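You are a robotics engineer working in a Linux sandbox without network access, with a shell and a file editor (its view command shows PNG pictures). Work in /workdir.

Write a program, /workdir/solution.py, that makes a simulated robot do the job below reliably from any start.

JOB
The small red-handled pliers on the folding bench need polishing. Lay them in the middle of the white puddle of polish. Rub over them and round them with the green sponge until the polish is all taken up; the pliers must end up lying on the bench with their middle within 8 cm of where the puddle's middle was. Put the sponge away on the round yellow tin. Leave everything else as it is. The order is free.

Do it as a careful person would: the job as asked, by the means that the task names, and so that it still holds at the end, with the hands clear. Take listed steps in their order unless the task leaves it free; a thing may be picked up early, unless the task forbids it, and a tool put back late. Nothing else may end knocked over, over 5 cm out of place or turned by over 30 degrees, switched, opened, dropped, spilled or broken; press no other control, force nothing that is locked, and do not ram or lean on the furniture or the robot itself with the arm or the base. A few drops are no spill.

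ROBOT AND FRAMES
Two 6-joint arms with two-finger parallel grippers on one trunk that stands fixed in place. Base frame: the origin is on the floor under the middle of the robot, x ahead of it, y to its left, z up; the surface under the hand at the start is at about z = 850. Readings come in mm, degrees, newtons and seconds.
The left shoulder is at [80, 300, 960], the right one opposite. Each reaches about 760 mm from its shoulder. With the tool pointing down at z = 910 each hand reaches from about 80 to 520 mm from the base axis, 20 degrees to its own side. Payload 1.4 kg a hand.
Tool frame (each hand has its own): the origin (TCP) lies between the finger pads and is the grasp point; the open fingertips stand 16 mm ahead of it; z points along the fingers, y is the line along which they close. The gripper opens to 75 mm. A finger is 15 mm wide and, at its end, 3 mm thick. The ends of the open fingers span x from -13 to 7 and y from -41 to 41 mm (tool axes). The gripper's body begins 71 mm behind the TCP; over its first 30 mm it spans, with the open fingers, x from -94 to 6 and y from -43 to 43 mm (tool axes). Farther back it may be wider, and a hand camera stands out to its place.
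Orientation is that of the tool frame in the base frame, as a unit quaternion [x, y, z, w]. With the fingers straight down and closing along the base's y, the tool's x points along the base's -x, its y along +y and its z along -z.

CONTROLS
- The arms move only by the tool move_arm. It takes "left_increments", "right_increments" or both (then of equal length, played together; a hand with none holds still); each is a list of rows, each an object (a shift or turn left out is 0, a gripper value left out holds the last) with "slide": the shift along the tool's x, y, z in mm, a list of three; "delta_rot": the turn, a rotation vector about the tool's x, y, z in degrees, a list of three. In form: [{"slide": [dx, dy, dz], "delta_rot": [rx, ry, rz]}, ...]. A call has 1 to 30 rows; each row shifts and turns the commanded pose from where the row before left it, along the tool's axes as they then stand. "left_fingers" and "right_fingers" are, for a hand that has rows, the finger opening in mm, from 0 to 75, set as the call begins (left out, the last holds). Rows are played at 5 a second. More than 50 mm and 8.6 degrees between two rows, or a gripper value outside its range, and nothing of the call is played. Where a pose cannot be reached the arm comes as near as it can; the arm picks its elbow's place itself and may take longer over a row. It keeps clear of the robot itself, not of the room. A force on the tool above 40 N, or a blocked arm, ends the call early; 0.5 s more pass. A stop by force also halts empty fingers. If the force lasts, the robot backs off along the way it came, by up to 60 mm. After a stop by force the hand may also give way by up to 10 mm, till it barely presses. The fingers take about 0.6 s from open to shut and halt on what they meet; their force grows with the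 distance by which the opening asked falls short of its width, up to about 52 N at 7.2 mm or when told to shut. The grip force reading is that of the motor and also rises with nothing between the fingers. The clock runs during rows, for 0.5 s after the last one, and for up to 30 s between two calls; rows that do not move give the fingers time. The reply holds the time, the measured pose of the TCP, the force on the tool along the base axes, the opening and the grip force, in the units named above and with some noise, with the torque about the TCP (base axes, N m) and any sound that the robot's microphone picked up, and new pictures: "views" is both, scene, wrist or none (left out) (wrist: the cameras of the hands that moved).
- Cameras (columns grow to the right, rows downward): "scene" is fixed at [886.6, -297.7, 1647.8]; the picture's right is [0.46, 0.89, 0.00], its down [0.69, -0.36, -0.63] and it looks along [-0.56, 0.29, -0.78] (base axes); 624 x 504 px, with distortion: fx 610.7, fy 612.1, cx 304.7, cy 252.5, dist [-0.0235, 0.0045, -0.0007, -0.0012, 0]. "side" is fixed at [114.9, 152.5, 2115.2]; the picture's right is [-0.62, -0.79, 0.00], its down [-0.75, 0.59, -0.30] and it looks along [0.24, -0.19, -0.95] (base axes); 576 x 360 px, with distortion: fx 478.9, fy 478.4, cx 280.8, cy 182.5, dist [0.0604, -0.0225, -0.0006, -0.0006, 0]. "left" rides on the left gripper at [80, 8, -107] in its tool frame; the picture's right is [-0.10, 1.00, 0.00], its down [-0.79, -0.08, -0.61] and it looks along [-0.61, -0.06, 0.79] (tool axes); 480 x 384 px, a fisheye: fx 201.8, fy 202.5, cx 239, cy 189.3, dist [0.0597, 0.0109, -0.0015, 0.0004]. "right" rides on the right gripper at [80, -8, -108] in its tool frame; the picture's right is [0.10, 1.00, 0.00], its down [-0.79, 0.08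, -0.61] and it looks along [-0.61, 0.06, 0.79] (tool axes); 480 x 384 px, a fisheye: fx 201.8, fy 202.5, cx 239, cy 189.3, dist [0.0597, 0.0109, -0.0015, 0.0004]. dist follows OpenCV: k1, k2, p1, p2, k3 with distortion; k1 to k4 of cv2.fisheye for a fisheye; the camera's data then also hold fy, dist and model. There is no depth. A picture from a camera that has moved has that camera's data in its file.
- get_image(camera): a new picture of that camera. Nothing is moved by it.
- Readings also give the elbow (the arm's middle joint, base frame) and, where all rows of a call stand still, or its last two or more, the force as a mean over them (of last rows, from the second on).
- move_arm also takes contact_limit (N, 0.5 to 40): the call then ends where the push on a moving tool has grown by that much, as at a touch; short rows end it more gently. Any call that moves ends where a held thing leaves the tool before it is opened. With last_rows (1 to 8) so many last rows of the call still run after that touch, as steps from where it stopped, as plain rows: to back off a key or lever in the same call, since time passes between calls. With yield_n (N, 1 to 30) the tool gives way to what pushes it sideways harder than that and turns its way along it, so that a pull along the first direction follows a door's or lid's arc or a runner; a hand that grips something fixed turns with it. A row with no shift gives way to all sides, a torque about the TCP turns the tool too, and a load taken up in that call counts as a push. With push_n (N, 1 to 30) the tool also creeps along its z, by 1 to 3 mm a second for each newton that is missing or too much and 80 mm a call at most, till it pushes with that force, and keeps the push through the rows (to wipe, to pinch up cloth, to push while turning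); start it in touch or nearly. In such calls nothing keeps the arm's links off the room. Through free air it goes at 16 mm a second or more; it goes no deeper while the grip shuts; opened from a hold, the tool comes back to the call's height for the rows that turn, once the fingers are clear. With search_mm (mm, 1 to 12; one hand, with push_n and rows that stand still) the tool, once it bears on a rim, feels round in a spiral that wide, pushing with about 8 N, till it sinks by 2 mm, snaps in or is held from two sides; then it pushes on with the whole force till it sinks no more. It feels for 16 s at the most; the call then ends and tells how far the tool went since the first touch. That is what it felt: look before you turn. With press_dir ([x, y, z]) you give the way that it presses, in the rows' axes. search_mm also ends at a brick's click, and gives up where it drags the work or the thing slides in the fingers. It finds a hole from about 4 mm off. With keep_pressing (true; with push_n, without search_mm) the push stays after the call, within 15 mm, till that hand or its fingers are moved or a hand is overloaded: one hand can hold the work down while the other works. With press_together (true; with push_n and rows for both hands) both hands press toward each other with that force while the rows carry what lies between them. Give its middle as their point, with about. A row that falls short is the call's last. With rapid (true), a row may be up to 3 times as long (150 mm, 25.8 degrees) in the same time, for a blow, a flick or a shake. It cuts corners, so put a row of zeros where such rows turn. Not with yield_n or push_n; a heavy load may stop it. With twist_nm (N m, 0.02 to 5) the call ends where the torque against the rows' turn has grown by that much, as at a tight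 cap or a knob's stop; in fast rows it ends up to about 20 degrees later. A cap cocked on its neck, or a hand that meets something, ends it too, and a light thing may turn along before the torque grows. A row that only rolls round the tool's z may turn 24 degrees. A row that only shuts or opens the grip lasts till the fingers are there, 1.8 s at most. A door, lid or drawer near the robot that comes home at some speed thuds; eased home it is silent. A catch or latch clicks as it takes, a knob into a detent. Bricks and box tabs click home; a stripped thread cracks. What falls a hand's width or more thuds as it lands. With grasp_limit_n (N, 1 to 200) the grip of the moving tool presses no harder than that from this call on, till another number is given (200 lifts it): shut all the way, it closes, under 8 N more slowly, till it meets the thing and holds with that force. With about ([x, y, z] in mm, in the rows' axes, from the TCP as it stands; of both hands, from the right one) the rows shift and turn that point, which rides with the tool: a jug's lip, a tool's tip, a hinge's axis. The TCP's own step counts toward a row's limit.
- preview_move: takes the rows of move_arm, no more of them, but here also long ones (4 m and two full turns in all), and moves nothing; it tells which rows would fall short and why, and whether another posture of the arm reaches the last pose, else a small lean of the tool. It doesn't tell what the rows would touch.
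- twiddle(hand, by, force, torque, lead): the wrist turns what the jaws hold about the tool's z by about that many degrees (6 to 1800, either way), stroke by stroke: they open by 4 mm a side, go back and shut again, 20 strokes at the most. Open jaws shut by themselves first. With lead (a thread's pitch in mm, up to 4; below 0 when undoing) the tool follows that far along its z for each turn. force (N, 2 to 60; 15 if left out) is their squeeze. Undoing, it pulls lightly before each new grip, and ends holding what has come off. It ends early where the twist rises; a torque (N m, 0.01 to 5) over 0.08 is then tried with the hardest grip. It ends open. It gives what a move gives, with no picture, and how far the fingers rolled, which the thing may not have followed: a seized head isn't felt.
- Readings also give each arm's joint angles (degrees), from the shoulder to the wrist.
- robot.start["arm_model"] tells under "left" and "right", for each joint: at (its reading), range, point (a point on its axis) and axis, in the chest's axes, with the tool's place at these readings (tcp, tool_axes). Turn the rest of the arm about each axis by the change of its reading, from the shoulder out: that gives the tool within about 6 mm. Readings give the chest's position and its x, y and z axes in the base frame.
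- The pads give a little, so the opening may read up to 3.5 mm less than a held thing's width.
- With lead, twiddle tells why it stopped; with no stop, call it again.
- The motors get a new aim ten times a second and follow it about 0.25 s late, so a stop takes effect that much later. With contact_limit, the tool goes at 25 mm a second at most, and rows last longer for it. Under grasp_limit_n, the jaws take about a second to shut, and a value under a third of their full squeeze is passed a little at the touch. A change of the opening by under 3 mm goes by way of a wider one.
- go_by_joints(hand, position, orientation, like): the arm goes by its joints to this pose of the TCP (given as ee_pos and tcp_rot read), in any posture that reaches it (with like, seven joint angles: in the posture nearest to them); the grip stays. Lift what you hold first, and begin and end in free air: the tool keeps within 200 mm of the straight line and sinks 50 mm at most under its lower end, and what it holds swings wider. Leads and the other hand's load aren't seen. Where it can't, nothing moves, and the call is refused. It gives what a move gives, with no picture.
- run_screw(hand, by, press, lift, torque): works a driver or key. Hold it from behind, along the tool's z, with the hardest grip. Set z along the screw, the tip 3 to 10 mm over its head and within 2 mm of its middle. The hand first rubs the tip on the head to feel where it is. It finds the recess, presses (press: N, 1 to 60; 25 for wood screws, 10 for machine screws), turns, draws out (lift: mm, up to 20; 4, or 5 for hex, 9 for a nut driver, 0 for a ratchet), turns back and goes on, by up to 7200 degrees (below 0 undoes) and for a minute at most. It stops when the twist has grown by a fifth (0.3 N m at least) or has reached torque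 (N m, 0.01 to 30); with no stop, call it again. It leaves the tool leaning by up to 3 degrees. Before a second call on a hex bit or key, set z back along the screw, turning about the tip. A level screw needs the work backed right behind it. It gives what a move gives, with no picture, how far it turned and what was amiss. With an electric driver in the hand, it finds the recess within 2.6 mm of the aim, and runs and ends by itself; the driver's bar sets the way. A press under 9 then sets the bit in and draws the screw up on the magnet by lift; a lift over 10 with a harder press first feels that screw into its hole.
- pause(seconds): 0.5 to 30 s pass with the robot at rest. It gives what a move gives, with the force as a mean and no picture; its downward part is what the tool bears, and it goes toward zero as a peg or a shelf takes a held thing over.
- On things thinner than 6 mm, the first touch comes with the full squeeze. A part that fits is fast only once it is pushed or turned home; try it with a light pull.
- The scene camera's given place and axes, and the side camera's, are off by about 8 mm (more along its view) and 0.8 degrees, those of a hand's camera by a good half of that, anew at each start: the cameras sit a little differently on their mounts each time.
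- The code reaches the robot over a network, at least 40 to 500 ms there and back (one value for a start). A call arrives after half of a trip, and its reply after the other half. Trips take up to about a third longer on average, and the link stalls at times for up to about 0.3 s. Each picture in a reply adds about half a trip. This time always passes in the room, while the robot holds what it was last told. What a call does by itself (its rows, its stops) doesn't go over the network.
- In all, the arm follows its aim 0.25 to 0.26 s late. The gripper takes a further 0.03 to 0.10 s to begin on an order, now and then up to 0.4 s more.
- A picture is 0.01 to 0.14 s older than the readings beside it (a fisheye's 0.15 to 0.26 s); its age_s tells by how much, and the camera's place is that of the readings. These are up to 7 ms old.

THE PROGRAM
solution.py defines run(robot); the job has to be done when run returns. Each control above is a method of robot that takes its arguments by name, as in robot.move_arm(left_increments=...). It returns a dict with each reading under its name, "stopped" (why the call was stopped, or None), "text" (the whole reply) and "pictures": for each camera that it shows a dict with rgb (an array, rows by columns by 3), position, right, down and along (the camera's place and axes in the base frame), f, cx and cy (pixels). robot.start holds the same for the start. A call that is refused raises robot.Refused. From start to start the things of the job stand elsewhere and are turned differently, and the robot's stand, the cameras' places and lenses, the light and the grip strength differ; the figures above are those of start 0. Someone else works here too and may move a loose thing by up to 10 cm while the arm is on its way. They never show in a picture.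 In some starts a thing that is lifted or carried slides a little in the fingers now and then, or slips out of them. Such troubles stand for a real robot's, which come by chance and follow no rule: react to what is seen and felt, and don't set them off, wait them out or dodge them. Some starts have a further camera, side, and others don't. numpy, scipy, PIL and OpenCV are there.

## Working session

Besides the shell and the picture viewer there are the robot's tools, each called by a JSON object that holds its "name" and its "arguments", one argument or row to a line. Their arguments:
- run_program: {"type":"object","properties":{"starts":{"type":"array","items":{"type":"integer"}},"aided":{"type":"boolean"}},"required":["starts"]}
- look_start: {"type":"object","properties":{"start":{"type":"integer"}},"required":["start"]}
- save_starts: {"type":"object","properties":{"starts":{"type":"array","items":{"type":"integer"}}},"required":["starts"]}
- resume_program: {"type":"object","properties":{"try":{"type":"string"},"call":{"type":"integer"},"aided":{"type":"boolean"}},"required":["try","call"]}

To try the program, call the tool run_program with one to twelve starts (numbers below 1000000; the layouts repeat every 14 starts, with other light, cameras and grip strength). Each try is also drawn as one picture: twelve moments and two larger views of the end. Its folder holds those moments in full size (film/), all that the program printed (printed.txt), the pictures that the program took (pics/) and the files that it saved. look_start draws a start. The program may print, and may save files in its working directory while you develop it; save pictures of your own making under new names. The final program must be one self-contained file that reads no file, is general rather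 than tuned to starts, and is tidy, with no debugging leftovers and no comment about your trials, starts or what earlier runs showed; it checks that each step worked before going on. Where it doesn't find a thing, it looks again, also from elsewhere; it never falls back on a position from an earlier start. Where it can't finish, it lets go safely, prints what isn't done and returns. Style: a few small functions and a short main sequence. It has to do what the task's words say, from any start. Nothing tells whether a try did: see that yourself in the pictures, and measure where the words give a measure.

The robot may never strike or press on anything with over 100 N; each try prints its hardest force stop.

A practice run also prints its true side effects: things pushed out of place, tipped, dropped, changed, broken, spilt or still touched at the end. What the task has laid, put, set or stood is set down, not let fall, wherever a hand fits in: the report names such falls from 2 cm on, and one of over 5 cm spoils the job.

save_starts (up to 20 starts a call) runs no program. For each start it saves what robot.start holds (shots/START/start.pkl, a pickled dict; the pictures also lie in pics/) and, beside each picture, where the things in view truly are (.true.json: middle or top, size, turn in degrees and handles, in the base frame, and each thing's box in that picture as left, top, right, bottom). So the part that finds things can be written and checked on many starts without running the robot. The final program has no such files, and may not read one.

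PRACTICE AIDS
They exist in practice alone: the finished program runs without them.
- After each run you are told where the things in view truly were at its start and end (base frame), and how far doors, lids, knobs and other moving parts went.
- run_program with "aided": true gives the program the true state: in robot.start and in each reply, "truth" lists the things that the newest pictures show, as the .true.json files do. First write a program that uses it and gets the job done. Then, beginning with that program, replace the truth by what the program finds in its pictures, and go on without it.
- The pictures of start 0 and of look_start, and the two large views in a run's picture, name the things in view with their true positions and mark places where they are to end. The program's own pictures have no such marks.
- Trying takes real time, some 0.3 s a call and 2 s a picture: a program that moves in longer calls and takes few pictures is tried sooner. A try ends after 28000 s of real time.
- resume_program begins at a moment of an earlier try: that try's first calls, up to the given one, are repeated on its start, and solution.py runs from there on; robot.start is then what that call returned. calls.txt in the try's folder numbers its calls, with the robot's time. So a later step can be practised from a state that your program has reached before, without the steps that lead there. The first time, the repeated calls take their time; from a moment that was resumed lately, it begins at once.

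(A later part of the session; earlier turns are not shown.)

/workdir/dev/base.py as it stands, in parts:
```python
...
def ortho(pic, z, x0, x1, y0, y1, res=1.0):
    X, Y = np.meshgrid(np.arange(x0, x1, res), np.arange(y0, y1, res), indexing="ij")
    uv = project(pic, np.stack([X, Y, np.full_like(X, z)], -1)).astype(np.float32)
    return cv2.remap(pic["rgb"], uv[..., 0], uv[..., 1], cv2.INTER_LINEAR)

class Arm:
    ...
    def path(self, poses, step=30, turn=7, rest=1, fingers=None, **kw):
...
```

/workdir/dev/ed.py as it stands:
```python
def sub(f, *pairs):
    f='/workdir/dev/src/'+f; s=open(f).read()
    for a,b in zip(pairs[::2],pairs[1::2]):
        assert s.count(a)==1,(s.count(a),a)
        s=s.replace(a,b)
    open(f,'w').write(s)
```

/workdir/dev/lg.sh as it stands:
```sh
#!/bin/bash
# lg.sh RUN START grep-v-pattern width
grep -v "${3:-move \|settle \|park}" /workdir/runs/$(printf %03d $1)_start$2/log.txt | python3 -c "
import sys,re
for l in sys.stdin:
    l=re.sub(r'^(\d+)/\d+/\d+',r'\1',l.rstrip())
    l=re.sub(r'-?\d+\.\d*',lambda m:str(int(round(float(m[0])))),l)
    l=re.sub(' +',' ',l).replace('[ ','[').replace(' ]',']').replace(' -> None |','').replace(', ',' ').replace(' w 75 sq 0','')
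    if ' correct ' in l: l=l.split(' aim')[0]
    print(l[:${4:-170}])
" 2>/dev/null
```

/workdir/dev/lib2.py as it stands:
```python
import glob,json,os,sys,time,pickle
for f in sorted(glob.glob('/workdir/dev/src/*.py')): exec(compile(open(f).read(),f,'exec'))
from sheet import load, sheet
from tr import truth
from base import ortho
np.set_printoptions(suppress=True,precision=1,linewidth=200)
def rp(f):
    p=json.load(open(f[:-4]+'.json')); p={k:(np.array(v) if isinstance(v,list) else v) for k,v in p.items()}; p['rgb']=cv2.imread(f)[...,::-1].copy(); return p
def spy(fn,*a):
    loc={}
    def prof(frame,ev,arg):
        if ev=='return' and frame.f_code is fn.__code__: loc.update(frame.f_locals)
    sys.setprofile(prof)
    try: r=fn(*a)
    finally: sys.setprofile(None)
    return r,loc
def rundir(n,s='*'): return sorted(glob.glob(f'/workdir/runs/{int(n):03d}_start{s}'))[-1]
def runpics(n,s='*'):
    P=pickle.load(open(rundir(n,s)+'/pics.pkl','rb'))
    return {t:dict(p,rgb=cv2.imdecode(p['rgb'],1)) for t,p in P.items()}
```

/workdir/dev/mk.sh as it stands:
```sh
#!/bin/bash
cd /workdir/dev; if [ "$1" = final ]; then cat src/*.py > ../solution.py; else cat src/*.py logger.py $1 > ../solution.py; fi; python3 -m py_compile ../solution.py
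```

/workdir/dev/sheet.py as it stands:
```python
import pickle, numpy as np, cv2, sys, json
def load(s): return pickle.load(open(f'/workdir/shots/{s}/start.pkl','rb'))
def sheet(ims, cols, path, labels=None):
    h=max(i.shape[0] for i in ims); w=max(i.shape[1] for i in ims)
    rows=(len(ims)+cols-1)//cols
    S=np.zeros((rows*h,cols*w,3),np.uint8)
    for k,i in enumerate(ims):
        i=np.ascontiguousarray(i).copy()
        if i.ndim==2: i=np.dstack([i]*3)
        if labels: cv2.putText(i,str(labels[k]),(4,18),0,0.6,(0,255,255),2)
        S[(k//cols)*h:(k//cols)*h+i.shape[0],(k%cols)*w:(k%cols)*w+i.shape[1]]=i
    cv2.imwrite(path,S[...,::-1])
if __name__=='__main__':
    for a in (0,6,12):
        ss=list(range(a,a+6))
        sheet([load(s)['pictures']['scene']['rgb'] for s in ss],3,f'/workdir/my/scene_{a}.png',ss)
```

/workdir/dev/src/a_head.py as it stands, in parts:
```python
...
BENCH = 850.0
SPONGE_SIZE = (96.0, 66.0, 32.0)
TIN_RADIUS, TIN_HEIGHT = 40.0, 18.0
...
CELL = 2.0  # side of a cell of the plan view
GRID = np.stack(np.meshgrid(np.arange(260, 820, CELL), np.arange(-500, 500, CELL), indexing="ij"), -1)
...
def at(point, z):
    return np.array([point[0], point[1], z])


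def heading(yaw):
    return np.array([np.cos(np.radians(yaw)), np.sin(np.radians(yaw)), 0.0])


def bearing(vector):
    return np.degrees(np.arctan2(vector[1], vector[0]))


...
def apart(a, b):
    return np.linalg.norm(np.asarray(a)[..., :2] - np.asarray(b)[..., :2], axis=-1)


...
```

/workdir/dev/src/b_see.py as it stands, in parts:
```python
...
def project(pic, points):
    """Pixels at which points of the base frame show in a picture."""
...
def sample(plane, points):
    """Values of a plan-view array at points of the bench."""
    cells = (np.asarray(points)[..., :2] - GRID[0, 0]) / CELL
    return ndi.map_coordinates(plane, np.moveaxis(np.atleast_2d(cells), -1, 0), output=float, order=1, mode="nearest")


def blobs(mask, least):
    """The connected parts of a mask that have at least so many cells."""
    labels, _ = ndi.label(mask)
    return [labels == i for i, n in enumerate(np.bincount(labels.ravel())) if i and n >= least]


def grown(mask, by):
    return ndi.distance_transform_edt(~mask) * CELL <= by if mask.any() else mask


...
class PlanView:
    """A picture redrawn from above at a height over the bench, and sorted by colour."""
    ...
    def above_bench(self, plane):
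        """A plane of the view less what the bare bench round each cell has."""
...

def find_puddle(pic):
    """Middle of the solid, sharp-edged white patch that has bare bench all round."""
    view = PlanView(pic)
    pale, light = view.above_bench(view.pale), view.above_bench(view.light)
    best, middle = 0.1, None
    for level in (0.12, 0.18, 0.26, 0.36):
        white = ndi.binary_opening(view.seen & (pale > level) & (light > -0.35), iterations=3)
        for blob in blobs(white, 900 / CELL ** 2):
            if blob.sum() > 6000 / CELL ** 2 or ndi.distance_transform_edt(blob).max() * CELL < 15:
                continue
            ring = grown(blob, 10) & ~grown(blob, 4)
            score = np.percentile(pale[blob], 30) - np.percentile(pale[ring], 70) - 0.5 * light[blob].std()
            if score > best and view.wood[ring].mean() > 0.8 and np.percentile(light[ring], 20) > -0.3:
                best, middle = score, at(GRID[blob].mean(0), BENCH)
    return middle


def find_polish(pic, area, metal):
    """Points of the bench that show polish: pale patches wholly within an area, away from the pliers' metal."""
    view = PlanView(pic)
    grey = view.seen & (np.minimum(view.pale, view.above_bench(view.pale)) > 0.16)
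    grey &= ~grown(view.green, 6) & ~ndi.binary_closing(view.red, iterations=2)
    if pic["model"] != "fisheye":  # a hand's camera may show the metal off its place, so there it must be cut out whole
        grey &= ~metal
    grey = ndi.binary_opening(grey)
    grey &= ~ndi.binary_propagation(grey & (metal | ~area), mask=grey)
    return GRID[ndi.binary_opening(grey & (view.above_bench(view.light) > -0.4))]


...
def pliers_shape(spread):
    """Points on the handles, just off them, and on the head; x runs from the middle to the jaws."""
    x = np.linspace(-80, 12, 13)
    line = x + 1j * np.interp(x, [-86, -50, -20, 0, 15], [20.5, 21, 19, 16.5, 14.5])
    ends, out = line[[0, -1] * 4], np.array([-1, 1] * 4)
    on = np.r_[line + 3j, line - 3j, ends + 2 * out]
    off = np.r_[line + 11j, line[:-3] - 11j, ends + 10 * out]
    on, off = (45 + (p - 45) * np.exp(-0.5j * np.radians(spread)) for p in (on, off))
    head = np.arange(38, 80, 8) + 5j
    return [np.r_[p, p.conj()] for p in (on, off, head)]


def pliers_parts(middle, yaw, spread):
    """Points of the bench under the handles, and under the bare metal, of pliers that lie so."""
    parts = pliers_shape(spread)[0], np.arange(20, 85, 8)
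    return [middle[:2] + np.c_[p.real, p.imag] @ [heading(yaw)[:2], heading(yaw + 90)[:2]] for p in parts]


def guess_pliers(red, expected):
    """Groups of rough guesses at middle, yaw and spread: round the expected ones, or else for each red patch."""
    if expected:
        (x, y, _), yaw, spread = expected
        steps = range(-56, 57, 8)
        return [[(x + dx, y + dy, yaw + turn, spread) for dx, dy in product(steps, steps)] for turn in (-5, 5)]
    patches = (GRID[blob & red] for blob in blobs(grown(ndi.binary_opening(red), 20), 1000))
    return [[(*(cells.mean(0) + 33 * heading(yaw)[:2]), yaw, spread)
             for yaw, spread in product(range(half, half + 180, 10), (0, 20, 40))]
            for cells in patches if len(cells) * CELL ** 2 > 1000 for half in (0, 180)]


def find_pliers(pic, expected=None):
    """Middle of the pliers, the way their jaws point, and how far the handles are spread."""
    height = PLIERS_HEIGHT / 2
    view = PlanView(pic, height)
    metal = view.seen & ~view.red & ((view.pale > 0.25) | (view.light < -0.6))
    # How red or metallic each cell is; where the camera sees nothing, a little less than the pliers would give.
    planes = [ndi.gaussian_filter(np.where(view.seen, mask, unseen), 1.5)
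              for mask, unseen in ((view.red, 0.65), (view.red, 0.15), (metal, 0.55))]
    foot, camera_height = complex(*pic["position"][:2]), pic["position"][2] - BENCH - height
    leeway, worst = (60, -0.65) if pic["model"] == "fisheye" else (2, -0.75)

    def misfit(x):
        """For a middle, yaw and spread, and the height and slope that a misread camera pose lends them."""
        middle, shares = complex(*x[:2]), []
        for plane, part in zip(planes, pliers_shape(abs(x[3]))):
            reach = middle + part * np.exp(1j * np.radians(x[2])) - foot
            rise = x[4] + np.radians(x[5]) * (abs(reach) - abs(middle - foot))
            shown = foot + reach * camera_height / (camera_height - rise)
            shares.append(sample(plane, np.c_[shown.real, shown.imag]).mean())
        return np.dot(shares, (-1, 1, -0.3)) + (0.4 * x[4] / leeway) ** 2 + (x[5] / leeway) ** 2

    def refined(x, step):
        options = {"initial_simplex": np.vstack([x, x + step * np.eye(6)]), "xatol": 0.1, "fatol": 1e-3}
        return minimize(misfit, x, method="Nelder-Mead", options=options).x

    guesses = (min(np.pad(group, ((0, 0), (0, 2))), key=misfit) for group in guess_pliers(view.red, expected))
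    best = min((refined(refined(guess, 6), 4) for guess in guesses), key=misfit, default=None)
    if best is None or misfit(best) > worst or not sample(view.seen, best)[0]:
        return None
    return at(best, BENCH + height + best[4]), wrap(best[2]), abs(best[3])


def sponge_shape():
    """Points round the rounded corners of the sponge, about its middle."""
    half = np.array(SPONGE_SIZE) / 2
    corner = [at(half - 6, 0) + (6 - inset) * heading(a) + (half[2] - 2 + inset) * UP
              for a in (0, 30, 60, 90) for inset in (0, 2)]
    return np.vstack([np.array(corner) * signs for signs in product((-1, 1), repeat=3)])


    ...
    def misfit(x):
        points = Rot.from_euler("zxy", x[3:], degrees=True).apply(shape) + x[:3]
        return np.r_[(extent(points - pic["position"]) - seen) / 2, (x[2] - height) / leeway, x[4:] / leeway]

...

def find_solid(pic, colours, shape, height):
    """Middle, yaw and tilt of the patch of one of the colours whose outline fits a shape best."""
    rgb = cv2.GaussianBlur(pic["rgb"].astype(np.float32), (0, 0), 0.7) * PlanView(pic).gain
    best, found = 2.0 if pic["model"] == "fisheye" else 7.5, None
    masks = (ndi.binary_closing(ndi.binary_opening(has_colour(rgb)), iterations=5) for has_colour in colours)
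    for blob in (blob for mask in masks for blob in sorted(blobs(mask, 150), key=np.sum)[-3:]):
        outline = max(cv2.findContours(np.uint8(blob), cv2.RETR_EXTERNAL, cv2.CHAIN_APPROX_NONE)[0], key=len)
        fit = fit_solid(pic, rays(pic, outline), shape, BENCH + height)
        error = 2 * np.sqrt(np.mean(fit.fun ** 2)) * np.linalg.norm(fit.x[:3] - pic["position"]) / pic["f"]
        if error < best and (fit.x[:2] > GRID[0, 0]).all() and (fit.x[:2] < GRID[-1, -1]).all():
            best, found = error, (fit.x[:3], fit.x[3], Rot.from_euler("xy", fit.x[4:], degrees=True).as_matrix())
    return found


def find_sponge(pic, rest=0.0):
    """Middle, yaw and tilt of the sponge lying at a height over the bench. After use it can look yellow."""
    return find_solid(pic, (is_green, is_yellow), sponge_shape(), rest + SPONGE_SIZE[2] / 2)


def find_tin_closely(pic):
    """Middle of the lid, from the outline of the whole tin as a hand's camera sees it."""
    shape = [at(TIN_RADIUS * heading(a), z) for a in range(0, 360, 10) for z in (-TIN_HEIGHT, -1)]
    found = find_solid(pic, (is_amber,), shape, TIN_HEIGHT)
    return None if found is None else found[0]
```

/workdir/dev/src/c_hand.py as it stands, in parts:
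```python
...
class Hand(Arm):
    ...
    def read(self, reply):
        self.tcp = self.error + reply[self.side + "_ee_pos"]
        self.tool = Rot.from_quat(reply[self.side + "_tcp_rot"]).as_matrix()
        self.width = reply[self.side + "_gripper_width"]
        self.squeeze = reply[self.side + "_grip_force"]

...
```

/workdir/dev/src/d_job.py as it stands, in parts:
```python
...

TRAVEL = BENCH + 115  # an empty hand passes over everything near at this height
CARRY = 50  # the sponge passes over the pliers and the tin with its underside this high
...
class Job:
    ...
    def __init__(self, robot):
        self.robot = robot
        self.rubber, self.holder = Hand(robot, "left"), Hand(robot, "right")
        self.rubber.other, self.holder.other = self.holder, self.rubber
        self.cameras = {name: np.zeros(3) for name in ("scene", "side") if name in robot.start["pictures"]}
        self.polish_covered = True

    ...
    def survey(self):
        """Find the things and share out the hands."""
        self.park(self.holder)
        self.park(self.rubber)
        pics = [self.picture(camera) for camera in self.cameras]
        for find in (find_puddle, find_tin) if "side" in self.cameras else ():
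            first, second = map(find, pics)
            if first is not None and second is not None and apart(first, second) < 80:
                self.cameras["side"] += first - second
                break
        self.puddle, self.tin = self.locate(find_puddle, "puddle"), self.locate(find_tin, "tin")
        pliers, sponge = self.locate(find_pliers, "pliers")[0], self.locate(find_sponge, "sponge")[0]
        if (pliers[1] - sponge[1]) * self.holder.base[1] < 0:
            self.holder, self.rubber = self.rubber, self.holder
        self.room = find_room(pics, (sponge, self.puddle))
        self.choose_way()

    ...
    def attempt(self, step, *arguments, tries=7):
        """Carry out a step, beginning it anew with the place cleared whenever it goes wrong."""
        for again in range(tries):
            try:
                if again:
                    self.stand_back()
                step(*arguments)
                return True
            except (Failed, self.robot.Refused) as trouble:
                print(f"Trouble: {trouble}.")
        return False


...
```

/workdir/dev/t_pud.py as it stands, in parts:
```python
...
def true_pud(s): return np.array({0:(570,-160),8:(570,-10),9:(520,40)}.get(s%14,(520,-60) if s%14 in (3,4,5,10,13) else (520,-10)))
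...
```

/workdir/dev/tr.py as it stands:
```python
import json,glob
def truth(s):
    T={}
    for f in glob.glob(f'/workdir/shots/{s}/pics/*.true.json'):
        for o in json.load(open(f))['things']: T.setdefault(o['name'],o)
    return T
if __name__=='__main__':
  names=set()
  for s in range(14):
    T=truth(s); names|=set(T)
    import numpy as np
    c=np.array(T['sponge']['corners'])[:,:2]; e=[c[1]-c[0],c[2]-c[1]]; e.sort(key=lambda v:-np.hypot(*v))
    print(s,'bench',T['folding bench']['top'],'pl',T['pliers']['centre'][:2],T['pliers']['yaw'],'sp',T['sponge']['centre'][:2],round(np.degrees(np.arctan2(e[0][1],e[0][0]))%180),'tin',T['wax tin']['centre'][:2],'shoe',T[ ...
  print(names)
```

```bash
cd /workdir/dev; cat > /tmp/e.py <<'EOF'
from ed import sub
s=open('/workdir/dev/src/b_see.py').read()
a=s.index('def find_puddle'); b=s.index('def find_polish')
s=s[:a]+'''def find_puddle(pic):
    """Middle of the roundish white patch that has a sharp edge and bare bench all round."""
    view = PlanView(pic)
    pale, light = view.above_bench(view.pale), view.above_bench(view.light)
    bare = view.wood & (abs(pale) < 0.12) & (abs(light) < 0.2)
    best, found = 0.04, None
    for level in (0.08, 0.12, 0.18, 0.26, 0.36):
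        white = ndi.binary_opening(view.seen & (pale > level) & (light > -0.35), iterations=3)
        for blob in blobs(white, 900 / CELL ** 2):
            radius = ndi.distance_transform_edt(blob).max()
            if not 15 < radius * CELL < 40 or blob.sum() > 1.8 * np.pi * radius ** 2 or np.median(light[blob]) < 0:
                continue
            middle, edge = GRID[blob].mean(0), GRID[blob & ~ndi.binary_erosion(blob)]
            out = 7 * (edge - middle) / apart(edge, middle)[:, None]
            step = sample(view.pale, edge - out) - sample(view.pale, edge + out)
            score = np.percentile(step, 20) - 0.5 * (1 - bare[grown(blob, 45) & ~grown(blob, 6)].mean())
            if score > best:
                best, found = score, at(middle, BENCH)
    return found


'''+s[b:]
open('/workdir/dev/src/b_see.py','w').write(s)
EOF
PYTHONPATH=. python3 /tmp/e.py
cat > v.py <<'EOF'
from lib2 import *
from multiprocessing import Pool
import re
def job(a):
    n,s=a; P=runpics(n,s); L=open(rundir(n,s)+'/log.txt').read(); out=[]
    tags=re.findall(r'find_pliers <(\d+_s\w+)>',L)+re.findall(r'find_polish <(\d+_side)>',L)+['4_side',list(P)[-1]]
    for t in dict.fromkeys(tags):
        r,l=spy(find_pliers,P[t]); out.append((t,round(-100*l['misfit'](l['best'])) if l['best'] is not None else 0))
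    d=P['3_scene']['position']-[520,-30,850]
    return '%d az %d el %d scene %s side %s'%(s,bearing(d),np.degrees(np.arcsin(d[2]/np.linalg.norm(d))),[v for t,v in out if 'scene' in t],[v for t,v in out if 'side' in t])
with Pool(2) as p: print('\n'.join(p.map(job,[(21,s) for s in range(100,112) if s!=106]+[(20,s) for s in (14,15,20,21,22,24)])))
EOF
OMP_NUM_THREADS=1 python3 v.py
cat > v2.py <<'EOF'
from lib2 import *
from multiprocessing import Pool
from t_pud import true_pud
def job(s):
    P=load(s)['pictures']; T=truth(s); o=[s]
    for c in ('scene','side'):
        r=find_puddle(P[c]); d=P[c]['position']-at(true_pud(s),850)
        t,l=spy(find_tin,P[c]); sc=l['score']; far=apart(GRID,T['wax tin']['centre'])>70
        o+=[*(r[:2]-true_pud(s) if r is not None else [np.nan]*2), d@d/d[2], sc[~far].max(), sc[far].max()]
    return o
with Pool(2) as p: A=np.array(p.map(job,list(range(60))+list(range(1000,1140))))
print(A[np.isnan(A).any(1),0]); A=A[~np.isnan(A).any(1)]
q=lambda e:np.percentile(np.hypot(*e.T),[50,90,99,100])
print(q(A[:,1:3]),q(A[:,6:8]))
for k in (0,1,2,3,4):
    w=A[:,3]**-k/(A[:,3]**-k+A[:,8]**-k); print(k,q(w[:,None]*A[:,1:3]+(1-w[:,None])*A[:,6:8]))
np.set_printoptions(precision=3)
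for i in (4,5,9,10): print(np.percentile(A[:,i],[0,1,5,50,95,99,100]))
EOF
OMP_NUM_THREADS=1 python3 v2.py
```

```text
100 az 57 el 42 scene [96, 96, 83, 96, 96, 95, 95, 93, 93, 90, 91, 91, 92] side [98, 101, 101, 98, 100]
101 az 9 el 63 scene [100, 100, 99, 102, 103, 103, 102, 101, 103, 103, 101, 102, 101, 101] side [106, 106, 106, 107, 106]
102 az 56 el 44 scene [78, 79, 79, 97, 104, 104, 105, 95, 95, 88, 89, 92, 91, 91, 94] side [105, 105, 105, 106, 105]
103 az 19 el 68 scene [102, 102, 105, 105, 104, 104, 105, 105, 105, 105, 105, 105, 105] side [99, 101, 101, 101, 103, 100]
104 az 67 el 45 scene [87, 87, 87, 104, 104, 99, 101, 94, 94, 99, 99, 99, 99, 99, 99, 99, 96] side [104, 106, 106, 106, 105, 105]
105 az 74 el 52 scene [96, 96, 97, 97, 101, 102, 99, 99, 101, 101, 101, 102, 101] side [105, 106, 106, 107, 105]
107 az 76 el 54 scene [106, 106, 107, 108, 108, 108, 109, 107, 107, 108, 108, 108, 109, 108, 108, 108] side [105, 106, 106, 106, 107, 106, 106]
108 az 68 el 43 scene [92, 92, 106, 106, 95, 98, 92, 92, 92, 93, 93, 93, 92, 93] side [103, 103, 104, 104, 104, 105, 104]
109 az -54 el 58 scene [107, 107, 105, 104, 105, 105, 105, 105, 103, 103, 103, 103] side [105, 105, 105, 102, 106]
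110 az 37 el 60 scene [102, 103, 100, 102, 102, 103, 105, 104, 104, 103, 103, 103, 104] side [100, 102, 102, 102, 102]
111 az 65 el 39 scene [93, 93, 100, 102, 102, 89, 90, 87, 87, 93, 93, 92, 93] side [102, 104, 104, 101, 103]
14 az 77 el 38 scene [71, 71, 87, 88, 95, 94, 80, 82, 91, 92, 92, 93, 93, 91] side [91, 71, 104, 106, 105, 106, 71, 105]
15 az 63 el 52 scene [99, 99, 96, 106, 106, 105, 106, 104, 104, 107, 106, 107, 106] side [104, 100, 101, 106, 101]
20 az 63 el 45 scene [91, 91, 81, 80, 106, 106, 106, 101, 103, 96, 96, 100, 100, 100, 99, 99, 98, 97, 98, 98] side [100, 102, 101, 101, 102, 102, 102, 101]
21 az -58 el 45 scene [96, 97, 101, 100, 96, 97, 97, 96, 95, 94, 95, 95] side [104, 107, 107, 106, 107]
22 az -17 el 60 scene [104, 104, 105, 105, 105, 104, 103, 104, 96, 95, 104, 104, 103, 104] side [107, 106, 106, 105, 107]
24 az 69 el 43 scene [91, 90, 106, 106, 92, 94, 89, 89, 93, 93, 93, 93, 93] side [102, 104, 104, 104, 106, 103]
[1037. 1074.]
[12.5 22.4 37.4 40.9] [ 7.6 12.7 18.7 20.8]
0 [ 7.1 14.2 20.7 23.2]
1 [ 7.  13.5 20.6 21.6]
2 [ 6.8 13.5 20.2 23. ]
3 [ 6.8 13.7 20.7 25. ]
4 [ 7.  13.9 20.8 26.9]
[-0.005  0.162  0.185  0.334  0.632  0.666  0.728]
[0.003 0.003 0.009 0.031 0.063 0.094 0.106]
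[0.168 0.189 0.24  0.395 0.598 0.623 0.629]
[0.006 0.007 0.019 0.04  0.082 0.12  0.162]
```

```bash
cd /workdir/dev; cat > /tmp/e.py <<'EOF'
from ed import sub
sub('b_see.py',
 '(2, -0.75)','(2, -0.8)',
 'def find_solid(pic, colours, shape, height):','def find_solid(pic, colours, shape, height, worst):',
 'best, found = 2.0 if pic["model"] == "fisheye" else 7.5, None','best, found = worst, None',
 '''    return find_solid(pic, (is_green, is_yellow), sponge_shape(), rest + SPONGE_SIZE[2] / 2)
''','''    worst = 2.0 if pic["model"] == "fisheye" else 7.5 if rest else 4.5  # from afar it blends with the tin under it
    return find_solid(pic, (is_green, is_yellow), sponge_shape(), rest + SPONGE_SIZE[2] / 2, worst)
''',
 'shape, TIN_HEIGHT)','shape, TIN_HEIGHT, worst=2.0)')
sub('d_job.py',
 '''        self.cameras = {name: np.zeros(3) for name in ("scene", "side") if name in robot.start["pictures"]}
''','''        steepness = {name: -pic["along"][2] for name, pic in robot.start["pictures"].items() if name in FIXED}
        self.cameras = {name: np.zeros(3) for name in sorted(steepness, key=steepness.get, reverse=True)}
''',
 '''TRAVEL = BENCH''','''FIXED = "scene", "side"  # of these cameras, the one that looks down more steeply is trusted first
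TRAVEL = BENCH''',
 '''        for find in (find_puddle, find_tin) if "side" in self.cameras else ():
''','''        for find, camera in product((find_puddle, find_tin), list(self.cameras)[1:]):
''',
 'self.cameras["side"] += first - second','self.cameras[camera] += first - second',
 '''"""Find the things and share out the hands."""''','''"""Make the fixed cameras agree, find the things and share out the hands."""''',
 '''        """Carry out a step, beginning it anew with the place cleared whenever it goes wrong."""
        for again in range(tries):
            try:
''','''        """Carry out a step. When it goes wrong, clear the place and begin anew, at times with the other camera."""
        for again in range(tries):
            if again in (3, 5):
                self.cameras = dict(reversed(self.cameras.items()))
            try:
''')
EOF
PYTHONPATH=. python3 /tmp/e.py; 
cat > v.py <<'EOF'
from lib2 import *
from multiprocessing import Pool
from t_pud import true_pud
def job(d):
    n,s=int(d.split('/')[-1][:3]),int(d.split('start')[1]); P=runpics(n,s); T=truth(s%14); o=[n,s]
    for t in ('4_side','3_scene'):
        pu=find_puddle(P[t]); e=pu[:2]-true_pud(s) if pu is not None else np.array([np.nan]*2)
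        r,l=spy(find_solid,P[t],(is_green,is_yellow),sponge_shape(),16,9); p=find_pliers(P[t])
        o+=[np.hypot(*e),l['best'],apart(r[0][:2]-e,T['sponge']['centre']) if r is not None else np.nan,apart(p[0][:2]-e,T['pliers']['centre']) if p is not None else np.nan]
    return o
with Pool(2) as p: print(np.array(p.map(job,sorted(glob.glob('/workdir/runs/02[01]_*')+glob.glob('/workdir/runs/017_*')))))
n=0
for s in list(range(60))+list(range(1000,1140)):
    P=load(s)['pictures']; n+=P['scene']['along'][2]<P['side']['along'][2]
print('scene steeper',n)
EOF
OMP_NUM_THREADS=1 python3 v.py
```

```text
[[ 17.    0.   10.3   2.4   0.9   7.6  18.9   2.5   3.6   9.2]
 [ 17.   12.    2.4   2.1   3.8  11.8  13.8   2.3   4.8  11.2]
 [ 17.   13.    7.7   1.6   1.7   8.5   9.2   1.7   1.7   7.8]
 [ 17.    3.    8.2   1.5   2.9   8.6  11.6   3.2   3.5   8.9]
 [ 17.    4.   10.2   1.4   1.6   9.2   6.7   1.8   4.1  10.1]
 [ 17.    5.    1.5   1.2   3.   10.1   7.8   1.7   1.2  12.3]
 [ 17.    9.    6.8   2.4   1.2   8.   18.7   3.    2.3   6. ]
 [ 20.   14.   12.4   1.3   3.4   nan  14.9   1.4   4.5   nan]
 [ 20.   15.   16.7   1.6   3.3  11.1  20.2   0.9   3.1  13.8]
 [ 20.   16.    6.1   1.2   1.4   8.4  15.9   1.6   1.3   5.1]
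 [ 20.   20.   11.9   1.7   1.6   6.5  15.1   2.2   1.1  10.6]
 [ 20.   21.    7.4   1.3   2.4   9.   14.5   3.4   6.6  12.6]
 [ 20.   22.   12.6   1.3   0.9   7.9  21.4   1.7   3.2   9. ]
 [ 20.   24.   11.7   1.6   2.7   8.    6.3   1.9   2.    9. ]
 [ 20.   25.    9.5   1.7   0.9   7.2  27.2   1.1   7.3   8.3]
 [ 21.  100.   19.8   2.5   3.1   8.1  11.5   2.9   2.9   9.6]
 [ 21.  101.    7.1   1.    3.7   8.6  10.4   2.3   1.7   9.2]
 [ 21.  102.   10.5   2.2   4.6   9.6  35.9   1.1   9.3   nan]
 [ 21.  103.   16.2   2.5   4.8  11.7  14.9   3.4   6.9  13.7]
 [ 21.  104.   12.3   1.5   1.2   6.   14.4   1.2   4.1  16.5]
 [ 21.  105.    8.2   1.5   0.4   6.2  27.6   2.4   6.   10.2]
 [ 21.  106.    7.1   2.2   1.4   6.6  19.3   1.3   5.7  15.6]
 [ 21.  107.    5.2   2.    1.2  10.2   4.2   0.5   1.6  12.2]
 [ 21.  108.    8.2   1.6   1.9   7.3  15.5   1.6   0.7   8.8]
 [ 21.  109.    8.6   1.6   1.3   7.9  16.6   1.2   8.6   7.3]
 [ 21.  110.    6.6   2.8   3.7  10.4  14.6   1.7   1.6  10. ]
 [ 21.  111.   12.    2.    2.8   8.5  15.    0.6   4.3   7.5]]
scene steeper 0
```

```bash
cd /workdir/dev; ./lg.sh 20 14 "move \|settle \|park\|TRUE" 150 | head -32; cat > v.py <<'EOF'
from lib2 import *
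ims=[]
for n,s in ((20,14),(17,0)):
    P=runpics(n,s)
    for t in ('4_side','3_scene'):
        r,l=spy(find_pliers,P[t]); print(l['best'],l['misfit'](l['best']))
        ims.append(ortho(P[t],858,300,700,-600,-200,1))
print(truth(0)['pliers'])
sheet(ims,4,'/workdir/my/a.png')
for k in range(14): print(k,truth(k)['pliers']['centre'],end='; ')
EOF
python3 v.py
```

```text
0 survey
4 find_puddle <3_scene> -> [580 -149 850]
4 find_puddle <4_side> -> [558 -162 850]
5 find_puddle <5_scene> -> [580 -149 850]
6 find_tin <6_scene> -> [697 27 868]
7 find_pliers <7_scene> -> None
8 find_pliers <8_side> -> ([463 -242 858],3,1)
9 find_sponge <9_scene> -> ([471 99 866],154,rot[1 0 0])
9 choose_way
9 lay_in_puddle
9 lay_pliers 39
10 find_pliers <10_scene> -> None
11 find_pliers <11_side> -> ([463 -242 858],3,1)
11 plan_pliers [463 -242 858] 3 1 [580 -149 850] 39 -> (right,(25,7,0,30,0),39)
11 take_pliers right (25,7,0,30,0) [463 -242 858] 3 1
14 look right -> <14_right> | aim [438 -243 935 3 30 0] lag [0 0 5] F [0 0 1] cam [4 -3 -4]
14 find_pliers <14_right> ([463 -242 858],3,1) -> ([450 -248 864],3,0)
14 correct right [13 6 -6]
16 look right -> <16_right> | aim [438 -243 907 3 30 0] lag [-1 2 -2] F [3 1 0] cam [4 -4 -4]
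16 find_pliers <16_right> ([463 -242 858],3,1) -> ([464 -245 857],3,0)
16 correct right [-1 3 1]
19 touch_down right [438 -243 865] aim [437 -244 850 3 30 0] lag [1 1 13] F [-2 -1 10]
21 fingers right 0 aim [437 -244 850 3 30 0] lag [2 3 12] w 53 sq 36 F [-1 0 8]
25 touch_down right [561 -165 863] aim [572 -160 853 39 30 0] lag [3 -2 12] w 53 sq 36 F [0 -1 4]
26 let_go right
27 fingers right 75 aim [572 -160 853 39 30 0] lag [6 -2 13] F [0 1 3]
30 find_pliers <30_scene> -> ([596 -144 858],39,0)
30 lay_pliers -> ([596 -144 858],39,0)
30 rub_over
30 take_sponge
31 find_sponge <31_scene> 18 -> ([478 117 883],153,rot[5 -1 0])
31 find_sponge <31_scene> -> ([471 99 866],-26,rot[1 0 0])
[ 370.6 -252.   175.4    0.    -0.    -0. ] -0.7134757743260639
[ 399.6 -246.4  185.2    4.    -0.     0. ] -0.7089528621993025
[ 445.1 -246.1    3.3   -0.    -0.     0. ] -1.0501313253181779
[ 439.2 -266.8    3.3   -0.    -0.    -0. ] -1.0255000324181591
{'name': 'pliers', 'centre': [454.0, -261.0, 858.0], 'size': [173.0, 40.0, 16.0], 'yaw': 3.0, 'tilt': 1, 'foot_top_z': [848.0, 867.0], 'handles': [[414.0, -255.0, 857.0]], 'box': [297, 125, 347, 165]}
0 [454.0, -261.0, 858.0]; 1 [404.0, -184.0, 858.0]; 2 [525.0, -188.0, 858.0]; 3 [428.0, -176.0, 858.0]; 4 [504.0, -169.0, 858.0]; 5 [425.0, -103.0, 858.0]; 6 [446.0, -265.0, 858.0]; 7 [433.0, -94.0, 858.0]; 8 [494.0, -184.0, 858.0]; 9 [548.0, -188.0, 858.0]; 10 [403.0, -222.0, 858.0]; 11 [585.0, -230.0, 858.0]; 12 [409.0, -93.0, 858.0]; 13 [532.0, -227.0, 858.0]; 
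```

View /workdir/my/a.png

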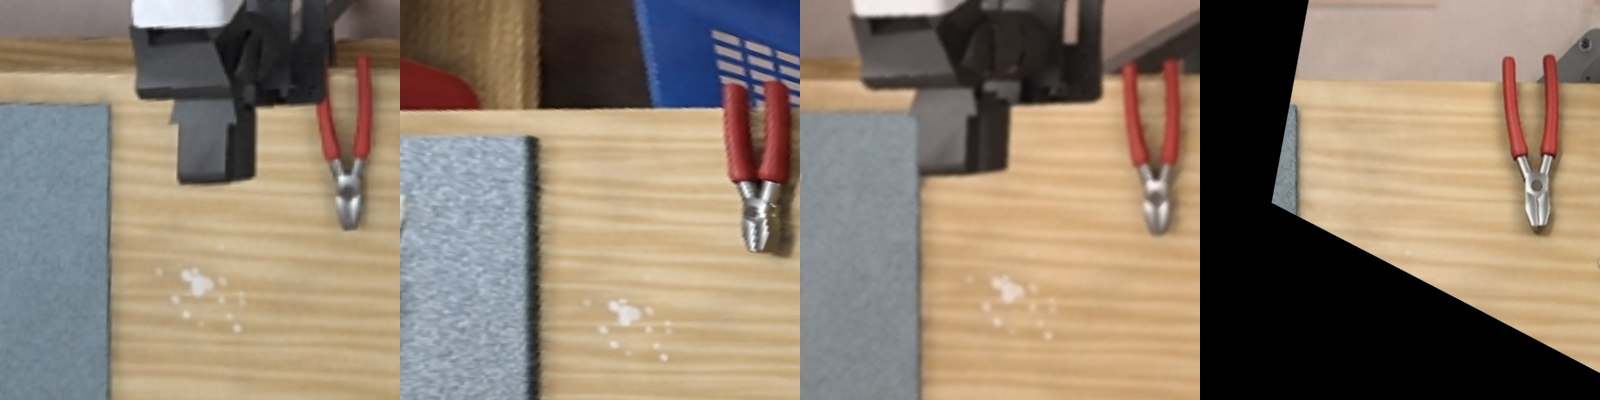

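```bash
cd /workdir/dev; cat > /tmp/e.py <<'EOF'
from ed import sub
sub('b_see.py',
 'range(half, half + 180, 10)','range(quarter, quarter + 90, 10)',
 'for half in (0, 180)]','for quarter in (0, 90, 180, 270)]')
EOF
PYTHONPATH=. python3 /tmp/e.py; 
cat > v.py <<'EOF'
from lib2 import *
import lib2, inspect, re
from multiprocessing import Pool
src=open('src/b_see.py').read(); src=src[src.index('def find_pliers'):src.index('def sponge_shape')]
src=src.replace('def find_pliers','def find2').replace('(view.red, 0.15)','(PlanView(pic, height - 4).red & PlanView(pic, height + 4).red, 0.15)')
exec(src)
def job(a):
    n,s=a; P=runpics(n,s); L=open(rundir(n,s)+'/log.txt').read(); out=[]
    tags=re.findall(r'find_pliers <(\d+_s\w+)>',L)[::2]+['4_side',list(P)[-1]]
    for t in dict.fromkeys(tags):
        o=[]
        for f in (find_pliers,find2):
            r,l=spy(f,P[t]); o.append((round(-100*l['misfit'](l['best'])),l['best']))
            fl=l['best']+np.r_[-66*heading(l['best'][2])[:2],180,0,0,0]; fl=-100*l['misfit'](l['refined'](fl,4))
        out.append('%d>%d/%d(%.0f)'%(o[0][0],o[1][0],fl,apart(o[0][1],o[1][1])))
    return '%d %s'%(s,' '.join(out))
with Pool(2) as p: print('\n'.join(p.map(job,[(21,s) for s in (100,102,104,108,109,111)]+[(20,s) for s in (14,20,24)])))
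EOF
OMP_NUM_THREADS=1 python3 v.py
```

```text
100 96>103/63(0) 83>108/87(5) 96>98/53(1) 95>111/46(0) 93>109/65(0) 91>108/65(4) 92>108/66(0) 98>100/52(0) 100>102/49(0)
102 78>115/69(5) 79>115/68(5) 104>110/62(0) 105>110/61(0) 95>117/68(0) 89>117/69(1) 91>115/67(1) 94>116/69(1) 106>107/52(0) 105>108/55(0)
104 87>120/78(1) 87>120/78(1) 104>115/61(1) 101>120/58(0) 94>118/68(1) 99>119/70(0) 99>119/69(0) 99>113/49(1) 96>118/71(0) 105>112/65(0) 105>109/55(0)
108 92>122/72(1) 106>117/65(0) 95>116/72(0) 92>113/69(0) 92>113/69(0) 93>116/70(0) 92>115/70(0) 105>113/62(0) 104>106/53(0)
109 107>114/85(0) 105>115/67(0) 105>113/63(1) 105>113/62(0) 103>114/66(0) 103>114/66(0) 102>108/88(0) 106>108/53(0)
111 93>110/71(4) 100>104/66(1) 102>111/66(0) 90>118/59(1) 87>119/72(1) 93>116/70(2) 93>118/69(1) 101>106/57(0) 103>105/52(0)
14 74>107/99(3) 71>107/98(66) 87>110/71(1) 95>120/101(0) 80>109/98(1) 91>116/96(0) 92>119/98(0) 93>120/71(1) 91>94/74(0) 105>109/54(0)
20 91>119/77(0) 81>111/87(2) 106>115/58(0) 106>115/59(0) 103>119/58(0) 96>118/72(1) 100>117/70(0) 99>118/70(0) 98>119/70(0) 98>119/70(0) 102>104/53(0) 101>103/50(0)
24 91>118/71(1) 106>118/66(0) 92>115/73(0) 89>112/69(1) 93>117/71(1) 93>117/71(1) 93>116/71(1) 106>111/58(0) 103>105/52(0)
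```

```bash
cd /workdir/dev; cp src/b_see.py /tmp/b_old.py; cat > /tmp/e.py <<'EOF'
from ed import sub
sub('b_see.py',
 '"""Points on the handles, just off them, and on the head; x runs from the middle to the jaws."""','"""Points on the handles, just off them, on the head and beside it; x runs from the middle to the jaws."""',
 '''    head = np.arange(38, 80, 8) + 5j
    return [np.r_[p, p.conj()] for p in (on, off, head)]''','''    head = np.arange(38, 80, 8)
    return [np.r_[p, p.conj()] for p in (on, off, head + 5j, head + 32j)]''',
 '(metal, 0.55))]','(metal, 0.55), (metal, 0))]',
 '(-1, 1, -0.3)','(-1, 1, -0.3, 0.3)')
EOF
PYTHONPATH=. python3 /tmp/e.py; 
cat > v.py <<'EOF'
from lib2 import *
import re
from multiprocessing import Pool
old={}; exec(open('src/a_head.py').read()+open('/tmp/b_old.py').read(),old)
def job(a):
    n,s=a; P=runpics(n,s); L=open(rundir(n,s)+'/log.txt').read(); out=[]
    tags=re.findall(r'find_pliers <(\d+_s\w+)>',L)[::2]+['4_side',list(P)[-1]]
    for t in dict.fromkeys(tags):
        o=[]
        for f in (old['find_pliers'],find_pliers):
            r,l=spy(f,P[t]); o.append((round(-100*l['misfit'](l['best'])),l['best']))
            fl=l['best']+np.r_[-66*heading(l['best'][2])[:2],180,0,0,0]; fl=-100*l['misfit'](l['refined'](fl,4))
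        out.append('%d>%d/%d(%.0f)'%(o[0][0],o[1][0],fl,apart(o[0][1],o[1][1])))
    out.append('\n   wrist')
    for t,m,y,sp in re.findall(r'find_pliers <(\d+_(?:right|left))>.*-> \(\[(.*?)\],(.*?),(.*?)\)',L):
        m=np.array(m.split(),float); o=[]
        for f in (old['find_pliers'],find_pliers):
            r,l=spy(f,P[t],(m+[11,-13,0],float(y),float(sp))); o.append((round(-100*l['misfit'](l['best'])),l['best']))
        out.append('%d>%d(%.0f)'%(o[0][0],o[1][0],apart(o[0][1],o[1][1])))
    return '%d %s'%(s,' '.join(out))
with Pool(2) as p: print('\n'.join(p.map(job,[(21,s) for s in (100,102,104,107,108,109,111)]+[(20,s) for s in (14,20,24)])))
EOF
OMP_NUM_THREADS=1 python3 v.py
```

```text
100 96>96/51(0) 83>83/65(0) 96>96/48(0) 95>95/32(0) 93>93/47(0) 91>91/48(0) 92>92/49(0) 98>98/47(0) 100>100/47(0) 
   wrist 108>108(0) 104>104(0) 94>94(0) 98>98(0) 89>89(0) 95>95(0) 92>92(0)
102 78>78/44(0) 79>79/43(0) 104>104/53(0) 105>105/52(0) 95>95/48(0) 89>89/45(0) 91>91/45(0) 94>94/47(0) 106>106/50(0) 105>105/51(0) 
   wrist 103>103(0) 103>103(0) 99>99(0) 102>102(0) 100>100(0) 92>92(0) 90>90(0) 102>102(0) 96>96(0)
104 87>87/52(0) 87>87/51(0) 104>104/51(0) 101>101/41(0) 94>94/46(0) 99>99/51(0) 99>99/50(0) 99>99/18(0) 96>96/51(0) 105>105/55(0) 105>105/50(0) 
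   wrist 106>106(0) 100>100(0) 105>105(0) 101>101(0) 90>90(0) 92>92(0) 92>92(0) 68>67(30) 106>106(0) 95>95(0)
107 106>106/49(0) 107>107/51(0) 108>100/56(1) 109>102/53(0) 107>107/51(0) 108>93/52(2) 109>105/52(0) 108>104/53(1) 106>106/50(0) 106>106/49(0) 
   wrist 99>99(0) 99>99(0) 95>95(0) 97>97(0) 105>105(0) 100>100(0) 93>93(0) 94>94(0) 93>93(0) 96>96(0)
108 92>87/47(0) 106>106/52(0) 95>95/49(0) 92>92/49(0) 92>92/49(0) 93>93/49(0) 92>92/49(0) 105>105/52(1) 104>104/50(0) 
   wrist 103>103(0) 99>99(0) 101>101(0) 96>96(0) 96>96(0) 96>96(0)
109 107>107/67(0) 105>105/54(0) 105>105/52(0) 105>105/53(0) 103>103/53(0) 103>103/53(0) 102>102/57(0) 106>106/51(0) 
   wrist 109>109(0) 107>107(0) 102>102(0) 95>95(0) 93>93(0) 96>96(0)
111 93>93/49(0) 100>100/57(0) 102>102/53(0) 90>90/34(0) 87>87/47(0) 93>93/47(0) 93>93/45(0) 101>101/50(0) 103>103/49(0) 
   wrist 103>103(0) 108>108(0) 102>102(0) 85>85(0) 86>86(0) 101>101(0) 97>97(0)
14 74>74/58(0) 71>71/57(67) 87>87/48(0) 95>95/53(0) 80>80/54(0) 91>91/59(0) 92>92/61(0) 93>93/48(0) 91>91/53(0) 105>105/51(0) 
   wrist 99>99(0) 91>91(0) 102>102(0) 91>91(0) 98>98(0) 95>95(0) 98>98(0) 92>92(0)
20 91>91/52(0) 81>81/48(0) 106>106/50(0) 106>106/51(0) 103>103/42(0) 96>96/51(0) 100>100/52(0) 99>99/51(0) 98>98/50(0) 98>98/50(0) 102>102/50(1) 101>101/48(0) 
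   wrist 101>101(0) 98>98(0) 94>94(0) 95>95(0) 95>95(0) 97>97(0) 103>103(0) 99>99(0) 89>89(0) 91>91(0) 93>93(0) 91>91(0) 93>93(0) 92>92(0)
24 91>85/48(1) 106>106/53(0) 92>92/48(0) 89>89/47(0) 93>93/50(0) 93>93/49(0) 93>93/50(0) 106>104/51(0) 103>103/50(0) 
   wrist 95>95(0) 97>97(0) 102>102(0) 99>99(0) 94>94(0) 95>95(0)
```

```bash
cd /workdir/dev; cat > v.py <<'EOF'
from lib2 import *
import re
from multiprocessing import Pool
def job(d):
    n,s=int(d.split('/')[-1][:3]),int(d.split('start')[1]); P=runpics(n,s); L=open(rundir(n,s)+'/log.txt').read(); out=[]
    for t,m,y,sp in re.findall(r'find_pliers <(\d+_(?:right|left))>.*-> \(\[(.*?)\],(.*?),(.*?)\)',L):
        m=np.array(m.split(),float)
        r,l=spy(find_pliers,P[t],(m+[11,-13,0],float(y),float(sp))); out.append((round(-100*l['misfit'](l['best'])),n,s,t,round(apart(m,l['best']))))
    return out
with Pool(2) as p: R=sorted(r for o in p.map(job,[d for d in glob.glob('/workdir/runs/01[5-9]_*')+glob.glob('/workdir/runs/02[01]_*') if 'start106' not in d and os.path.exists(d+'/pics.pkl')]) for r in o)
print(len(R),R[:16]); print([r for r in R if r[4]>4])
EOF
time OMP_NUM_THREADS=1 python3 v.py
```

```text
287 [(66, 16, 12, '23_right', 14), (67, 21, 104, '182_right', 6), (69, 16, 2, '23_right', 58), (76, 16, 13, '125_right', 11), (76, 16, 13, '130_right', 12), (76, 16, 13, '135_right', 12), (76, 16, 13, '140_right', 8), (76, 16, 13, '16_right', 14), (76, 16, 13, '21_right', 13), (76, 16, 13, '26_right', 13), (76, 16, 13, '31_right', 11), (76, 16, 13, '46_right', 9), (76, 16, 13, '52_right', 12), (76, 16, 13, '58_right', 13), (76, 16, 13, '64_right', 9), (81, 17, 9, '199_left', 9)]
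[(66, 16, 12, '23_right', 14), (67, 21, 104, '182_right', 6), (69, 16, 2, '23_right', 58), (76, 16, 13, '125_right', 11), (76, 16, 13, '130_right', 12), (76, 16, 13, '135_right', 12), (76, 16, 13, '140_right', 8), (76, 16, 13, '16_right', 14), (76, 16, 13, '21_right', 13), (76, 16, 13, '26_right', 13), (76, 16, 13, '31_right', 11), (76, 16, 13, '46_right', 9), (76, 16, 13, '52_right', 12), (76, 16, 13, '58_right', 13), (76, 16, 13, '64_right', 9), (81, 17, 9, '199_left', 9), (83, 21, 110, '23_right', 13), (85, 19, 22, '73_right', 16), (85, 20, 16, '162_right', 5), (87, 16, 0, '16_right', 33), (88, 16, 0, '14_right', 15), (89, 16, 13, '71_right', 13), (89, 20, 22, '75_right', 7), (90, 19, 22, '71_right', 19), (91, 20, 14, '50_right', 7), (93, 16, 0, '216_right', 20), (93, 20, 16, '48_right', 13), (94, 16, 6, '124_right', 14), (94, 19, 22, '32_right', 27), (95, 16, 2, '21_right', 26), (95, 16, 6, '122_right', 17), (95, 16, 12, '172_right', 6), (95, 16, 12, '174_right', 12), (96, 16, 5, '127_right', 5), (96, 16, 5, '14_right', 5), (97, 16, 12, '21_right', 16), (97, 19, 22, '69_right', 14), (98, 16, 6, '16_right', 16), (99, 16, 4, '16_right', 19), (99, 16, 5, '16_right', 11), (99, 16, 10, '191_right', 24), (100, 16, 0, '214_right', 15), (100, 16, 1, '126_right', 20), (100, 16, 11, '124_right', 14), (101, 16, 1, '14_right', 7), (101, 16, 4, '145_right', 17), (101, 16, 10, '16_right', 21), (101, 16, 10, '193_right', 23), (102, 16, 4, '143_right', 16), (103, 16, 11, '122_right', 20), (104, 16, 13, '14_right', 5), (105, 16, 1, '128_right', 25), (105, 16, 2, '178_right', 34), (106, 16, 2, '176_right', 40), (106, 16, 2, '46_right', 34), (107, 16, 1, '16_right', 17), (107, 16, 2, '44_right', 28), (110, 16, 11, '16_right', 17)]
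real	1m43.182s
user	3m9.331s
sys	0m2.295s
```

```bash
cd /workdir/dev; ./lg.sh 21 104 "move \|settle \|park\|TRUE" 150 | grep -A12 "^17[789] " | head -40; cat > v.py <<'EOF'
from lib2 import *
import re
ims=[];lab=[]
for n,s,t in ((16,13,'16_right'),(21,104,'182_right'),(17,9,'199_left'),(21,110,'23_right')):
    P=runpics(n,s); L=open(rundir(n,s)+'/log.txt').read()
    m,y,sp=re.findall(r'find_pliers <%s>.*-> \(\[(.*?)\],(.*?),(.*?)\)'%t,L)[0]; m=np.array(m.split(),float)
    r,l=spy(find_pliers,P[t],(m,float(y),float(sp))); print(l['best'])
    im=P[t]['rgb'].copy()
    for part in pliers_parts(*r):
        for p in project(P[t],np.c_[part,np.full(len(part),r[0][2])]): cv2.circle(im,tuple(p.astype(int).tolist()),1,(0,255,0),-1)
    ims.append(im); lab.append(f'{s} {t}')
sheet(ims,4,'/workdir/my/a.png',lab)
EOF
python3 v.py
```

```text
177 find_pliers <177_scene> -> ([528 38 858],173,1)
177 plan_pliers [528 38 858] 173 1 [515 -23 850] -11 -> (right,(10,7,180,45,4),169)
177 take_pliers right (10,7,180,45,4) [528 38 858] 173 1
177 look_closely right [538 37 935 353 45 4] 8 pliers
180 look right -> <180_right> | aim [537 36 935 -7 45 4] lag [-1 0 4] F [-5 -6 -1] cam [0 -4 2]
180 find_pliers <180_right> -> ([527 37 861],170,0)
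180 look_closely -> ([527 37 861],170,0)
180 correct right [2 1 -3]
180 look_closely right [538 37 907 350 45 4] 8 pliers
182 look right -> <182_right> | aim [538 37 907 -10 45 4] lag [-1 -1 -2] F [4 3 2] cam [0 -4 2]
182 find_pliers <182_right> -> ([617 70 866],157,28)
182 look_closely -> ([617 70 866],157,28)
185 find_pliers <185_scene> -> ([604 44 858],125,28)
185 !! take_pliers: someone has moved the pliers
185 stand_back
185 retire left
[ 411.6 -298.3 -118.5   64.     5.9    1.5]Traceback (most recent call last):
  File "/workdir/dev/v.py", line 9, in <module>
    for part in pliers_parts(*r):
                ~~~~~~~~~~~~^^^^
TypeError: lib2.pliers_parts() argument after * must be an iterable, not NoneType
```

View /workdir/my/a.png

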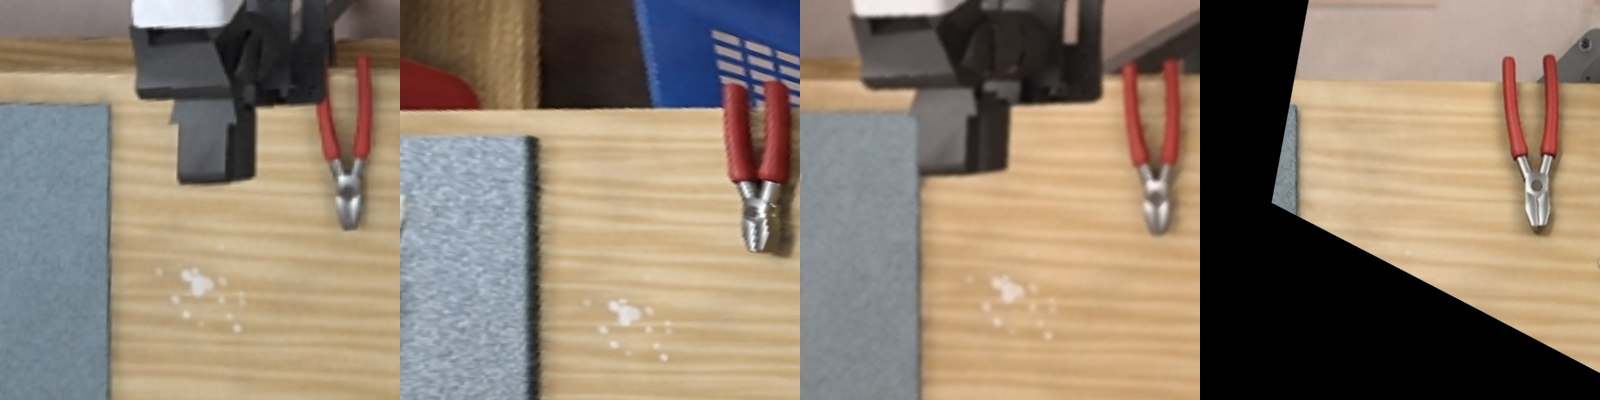

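```bash
cd /workdir/dev; cat > /tmp/e.py <<'EOF'
from ed import sub
sub('b_see.py',
 '''leeway, worst = (60, -0.65) if pic["model"] == "fisheye" else (2, -0.8)''','''leeway = 60 if pic["model"] == "fisheye" else 2''',
 'misfit(best) > worst','misfit(best) > -0.75')
EOF
PYTHONPATH=. python3 /tmp/e.py; cat > x_noside.py <<'EOF'

FIXED = ("scene",)
EOF
./mk.sh x_noside.py
```

```text
(no output)
```

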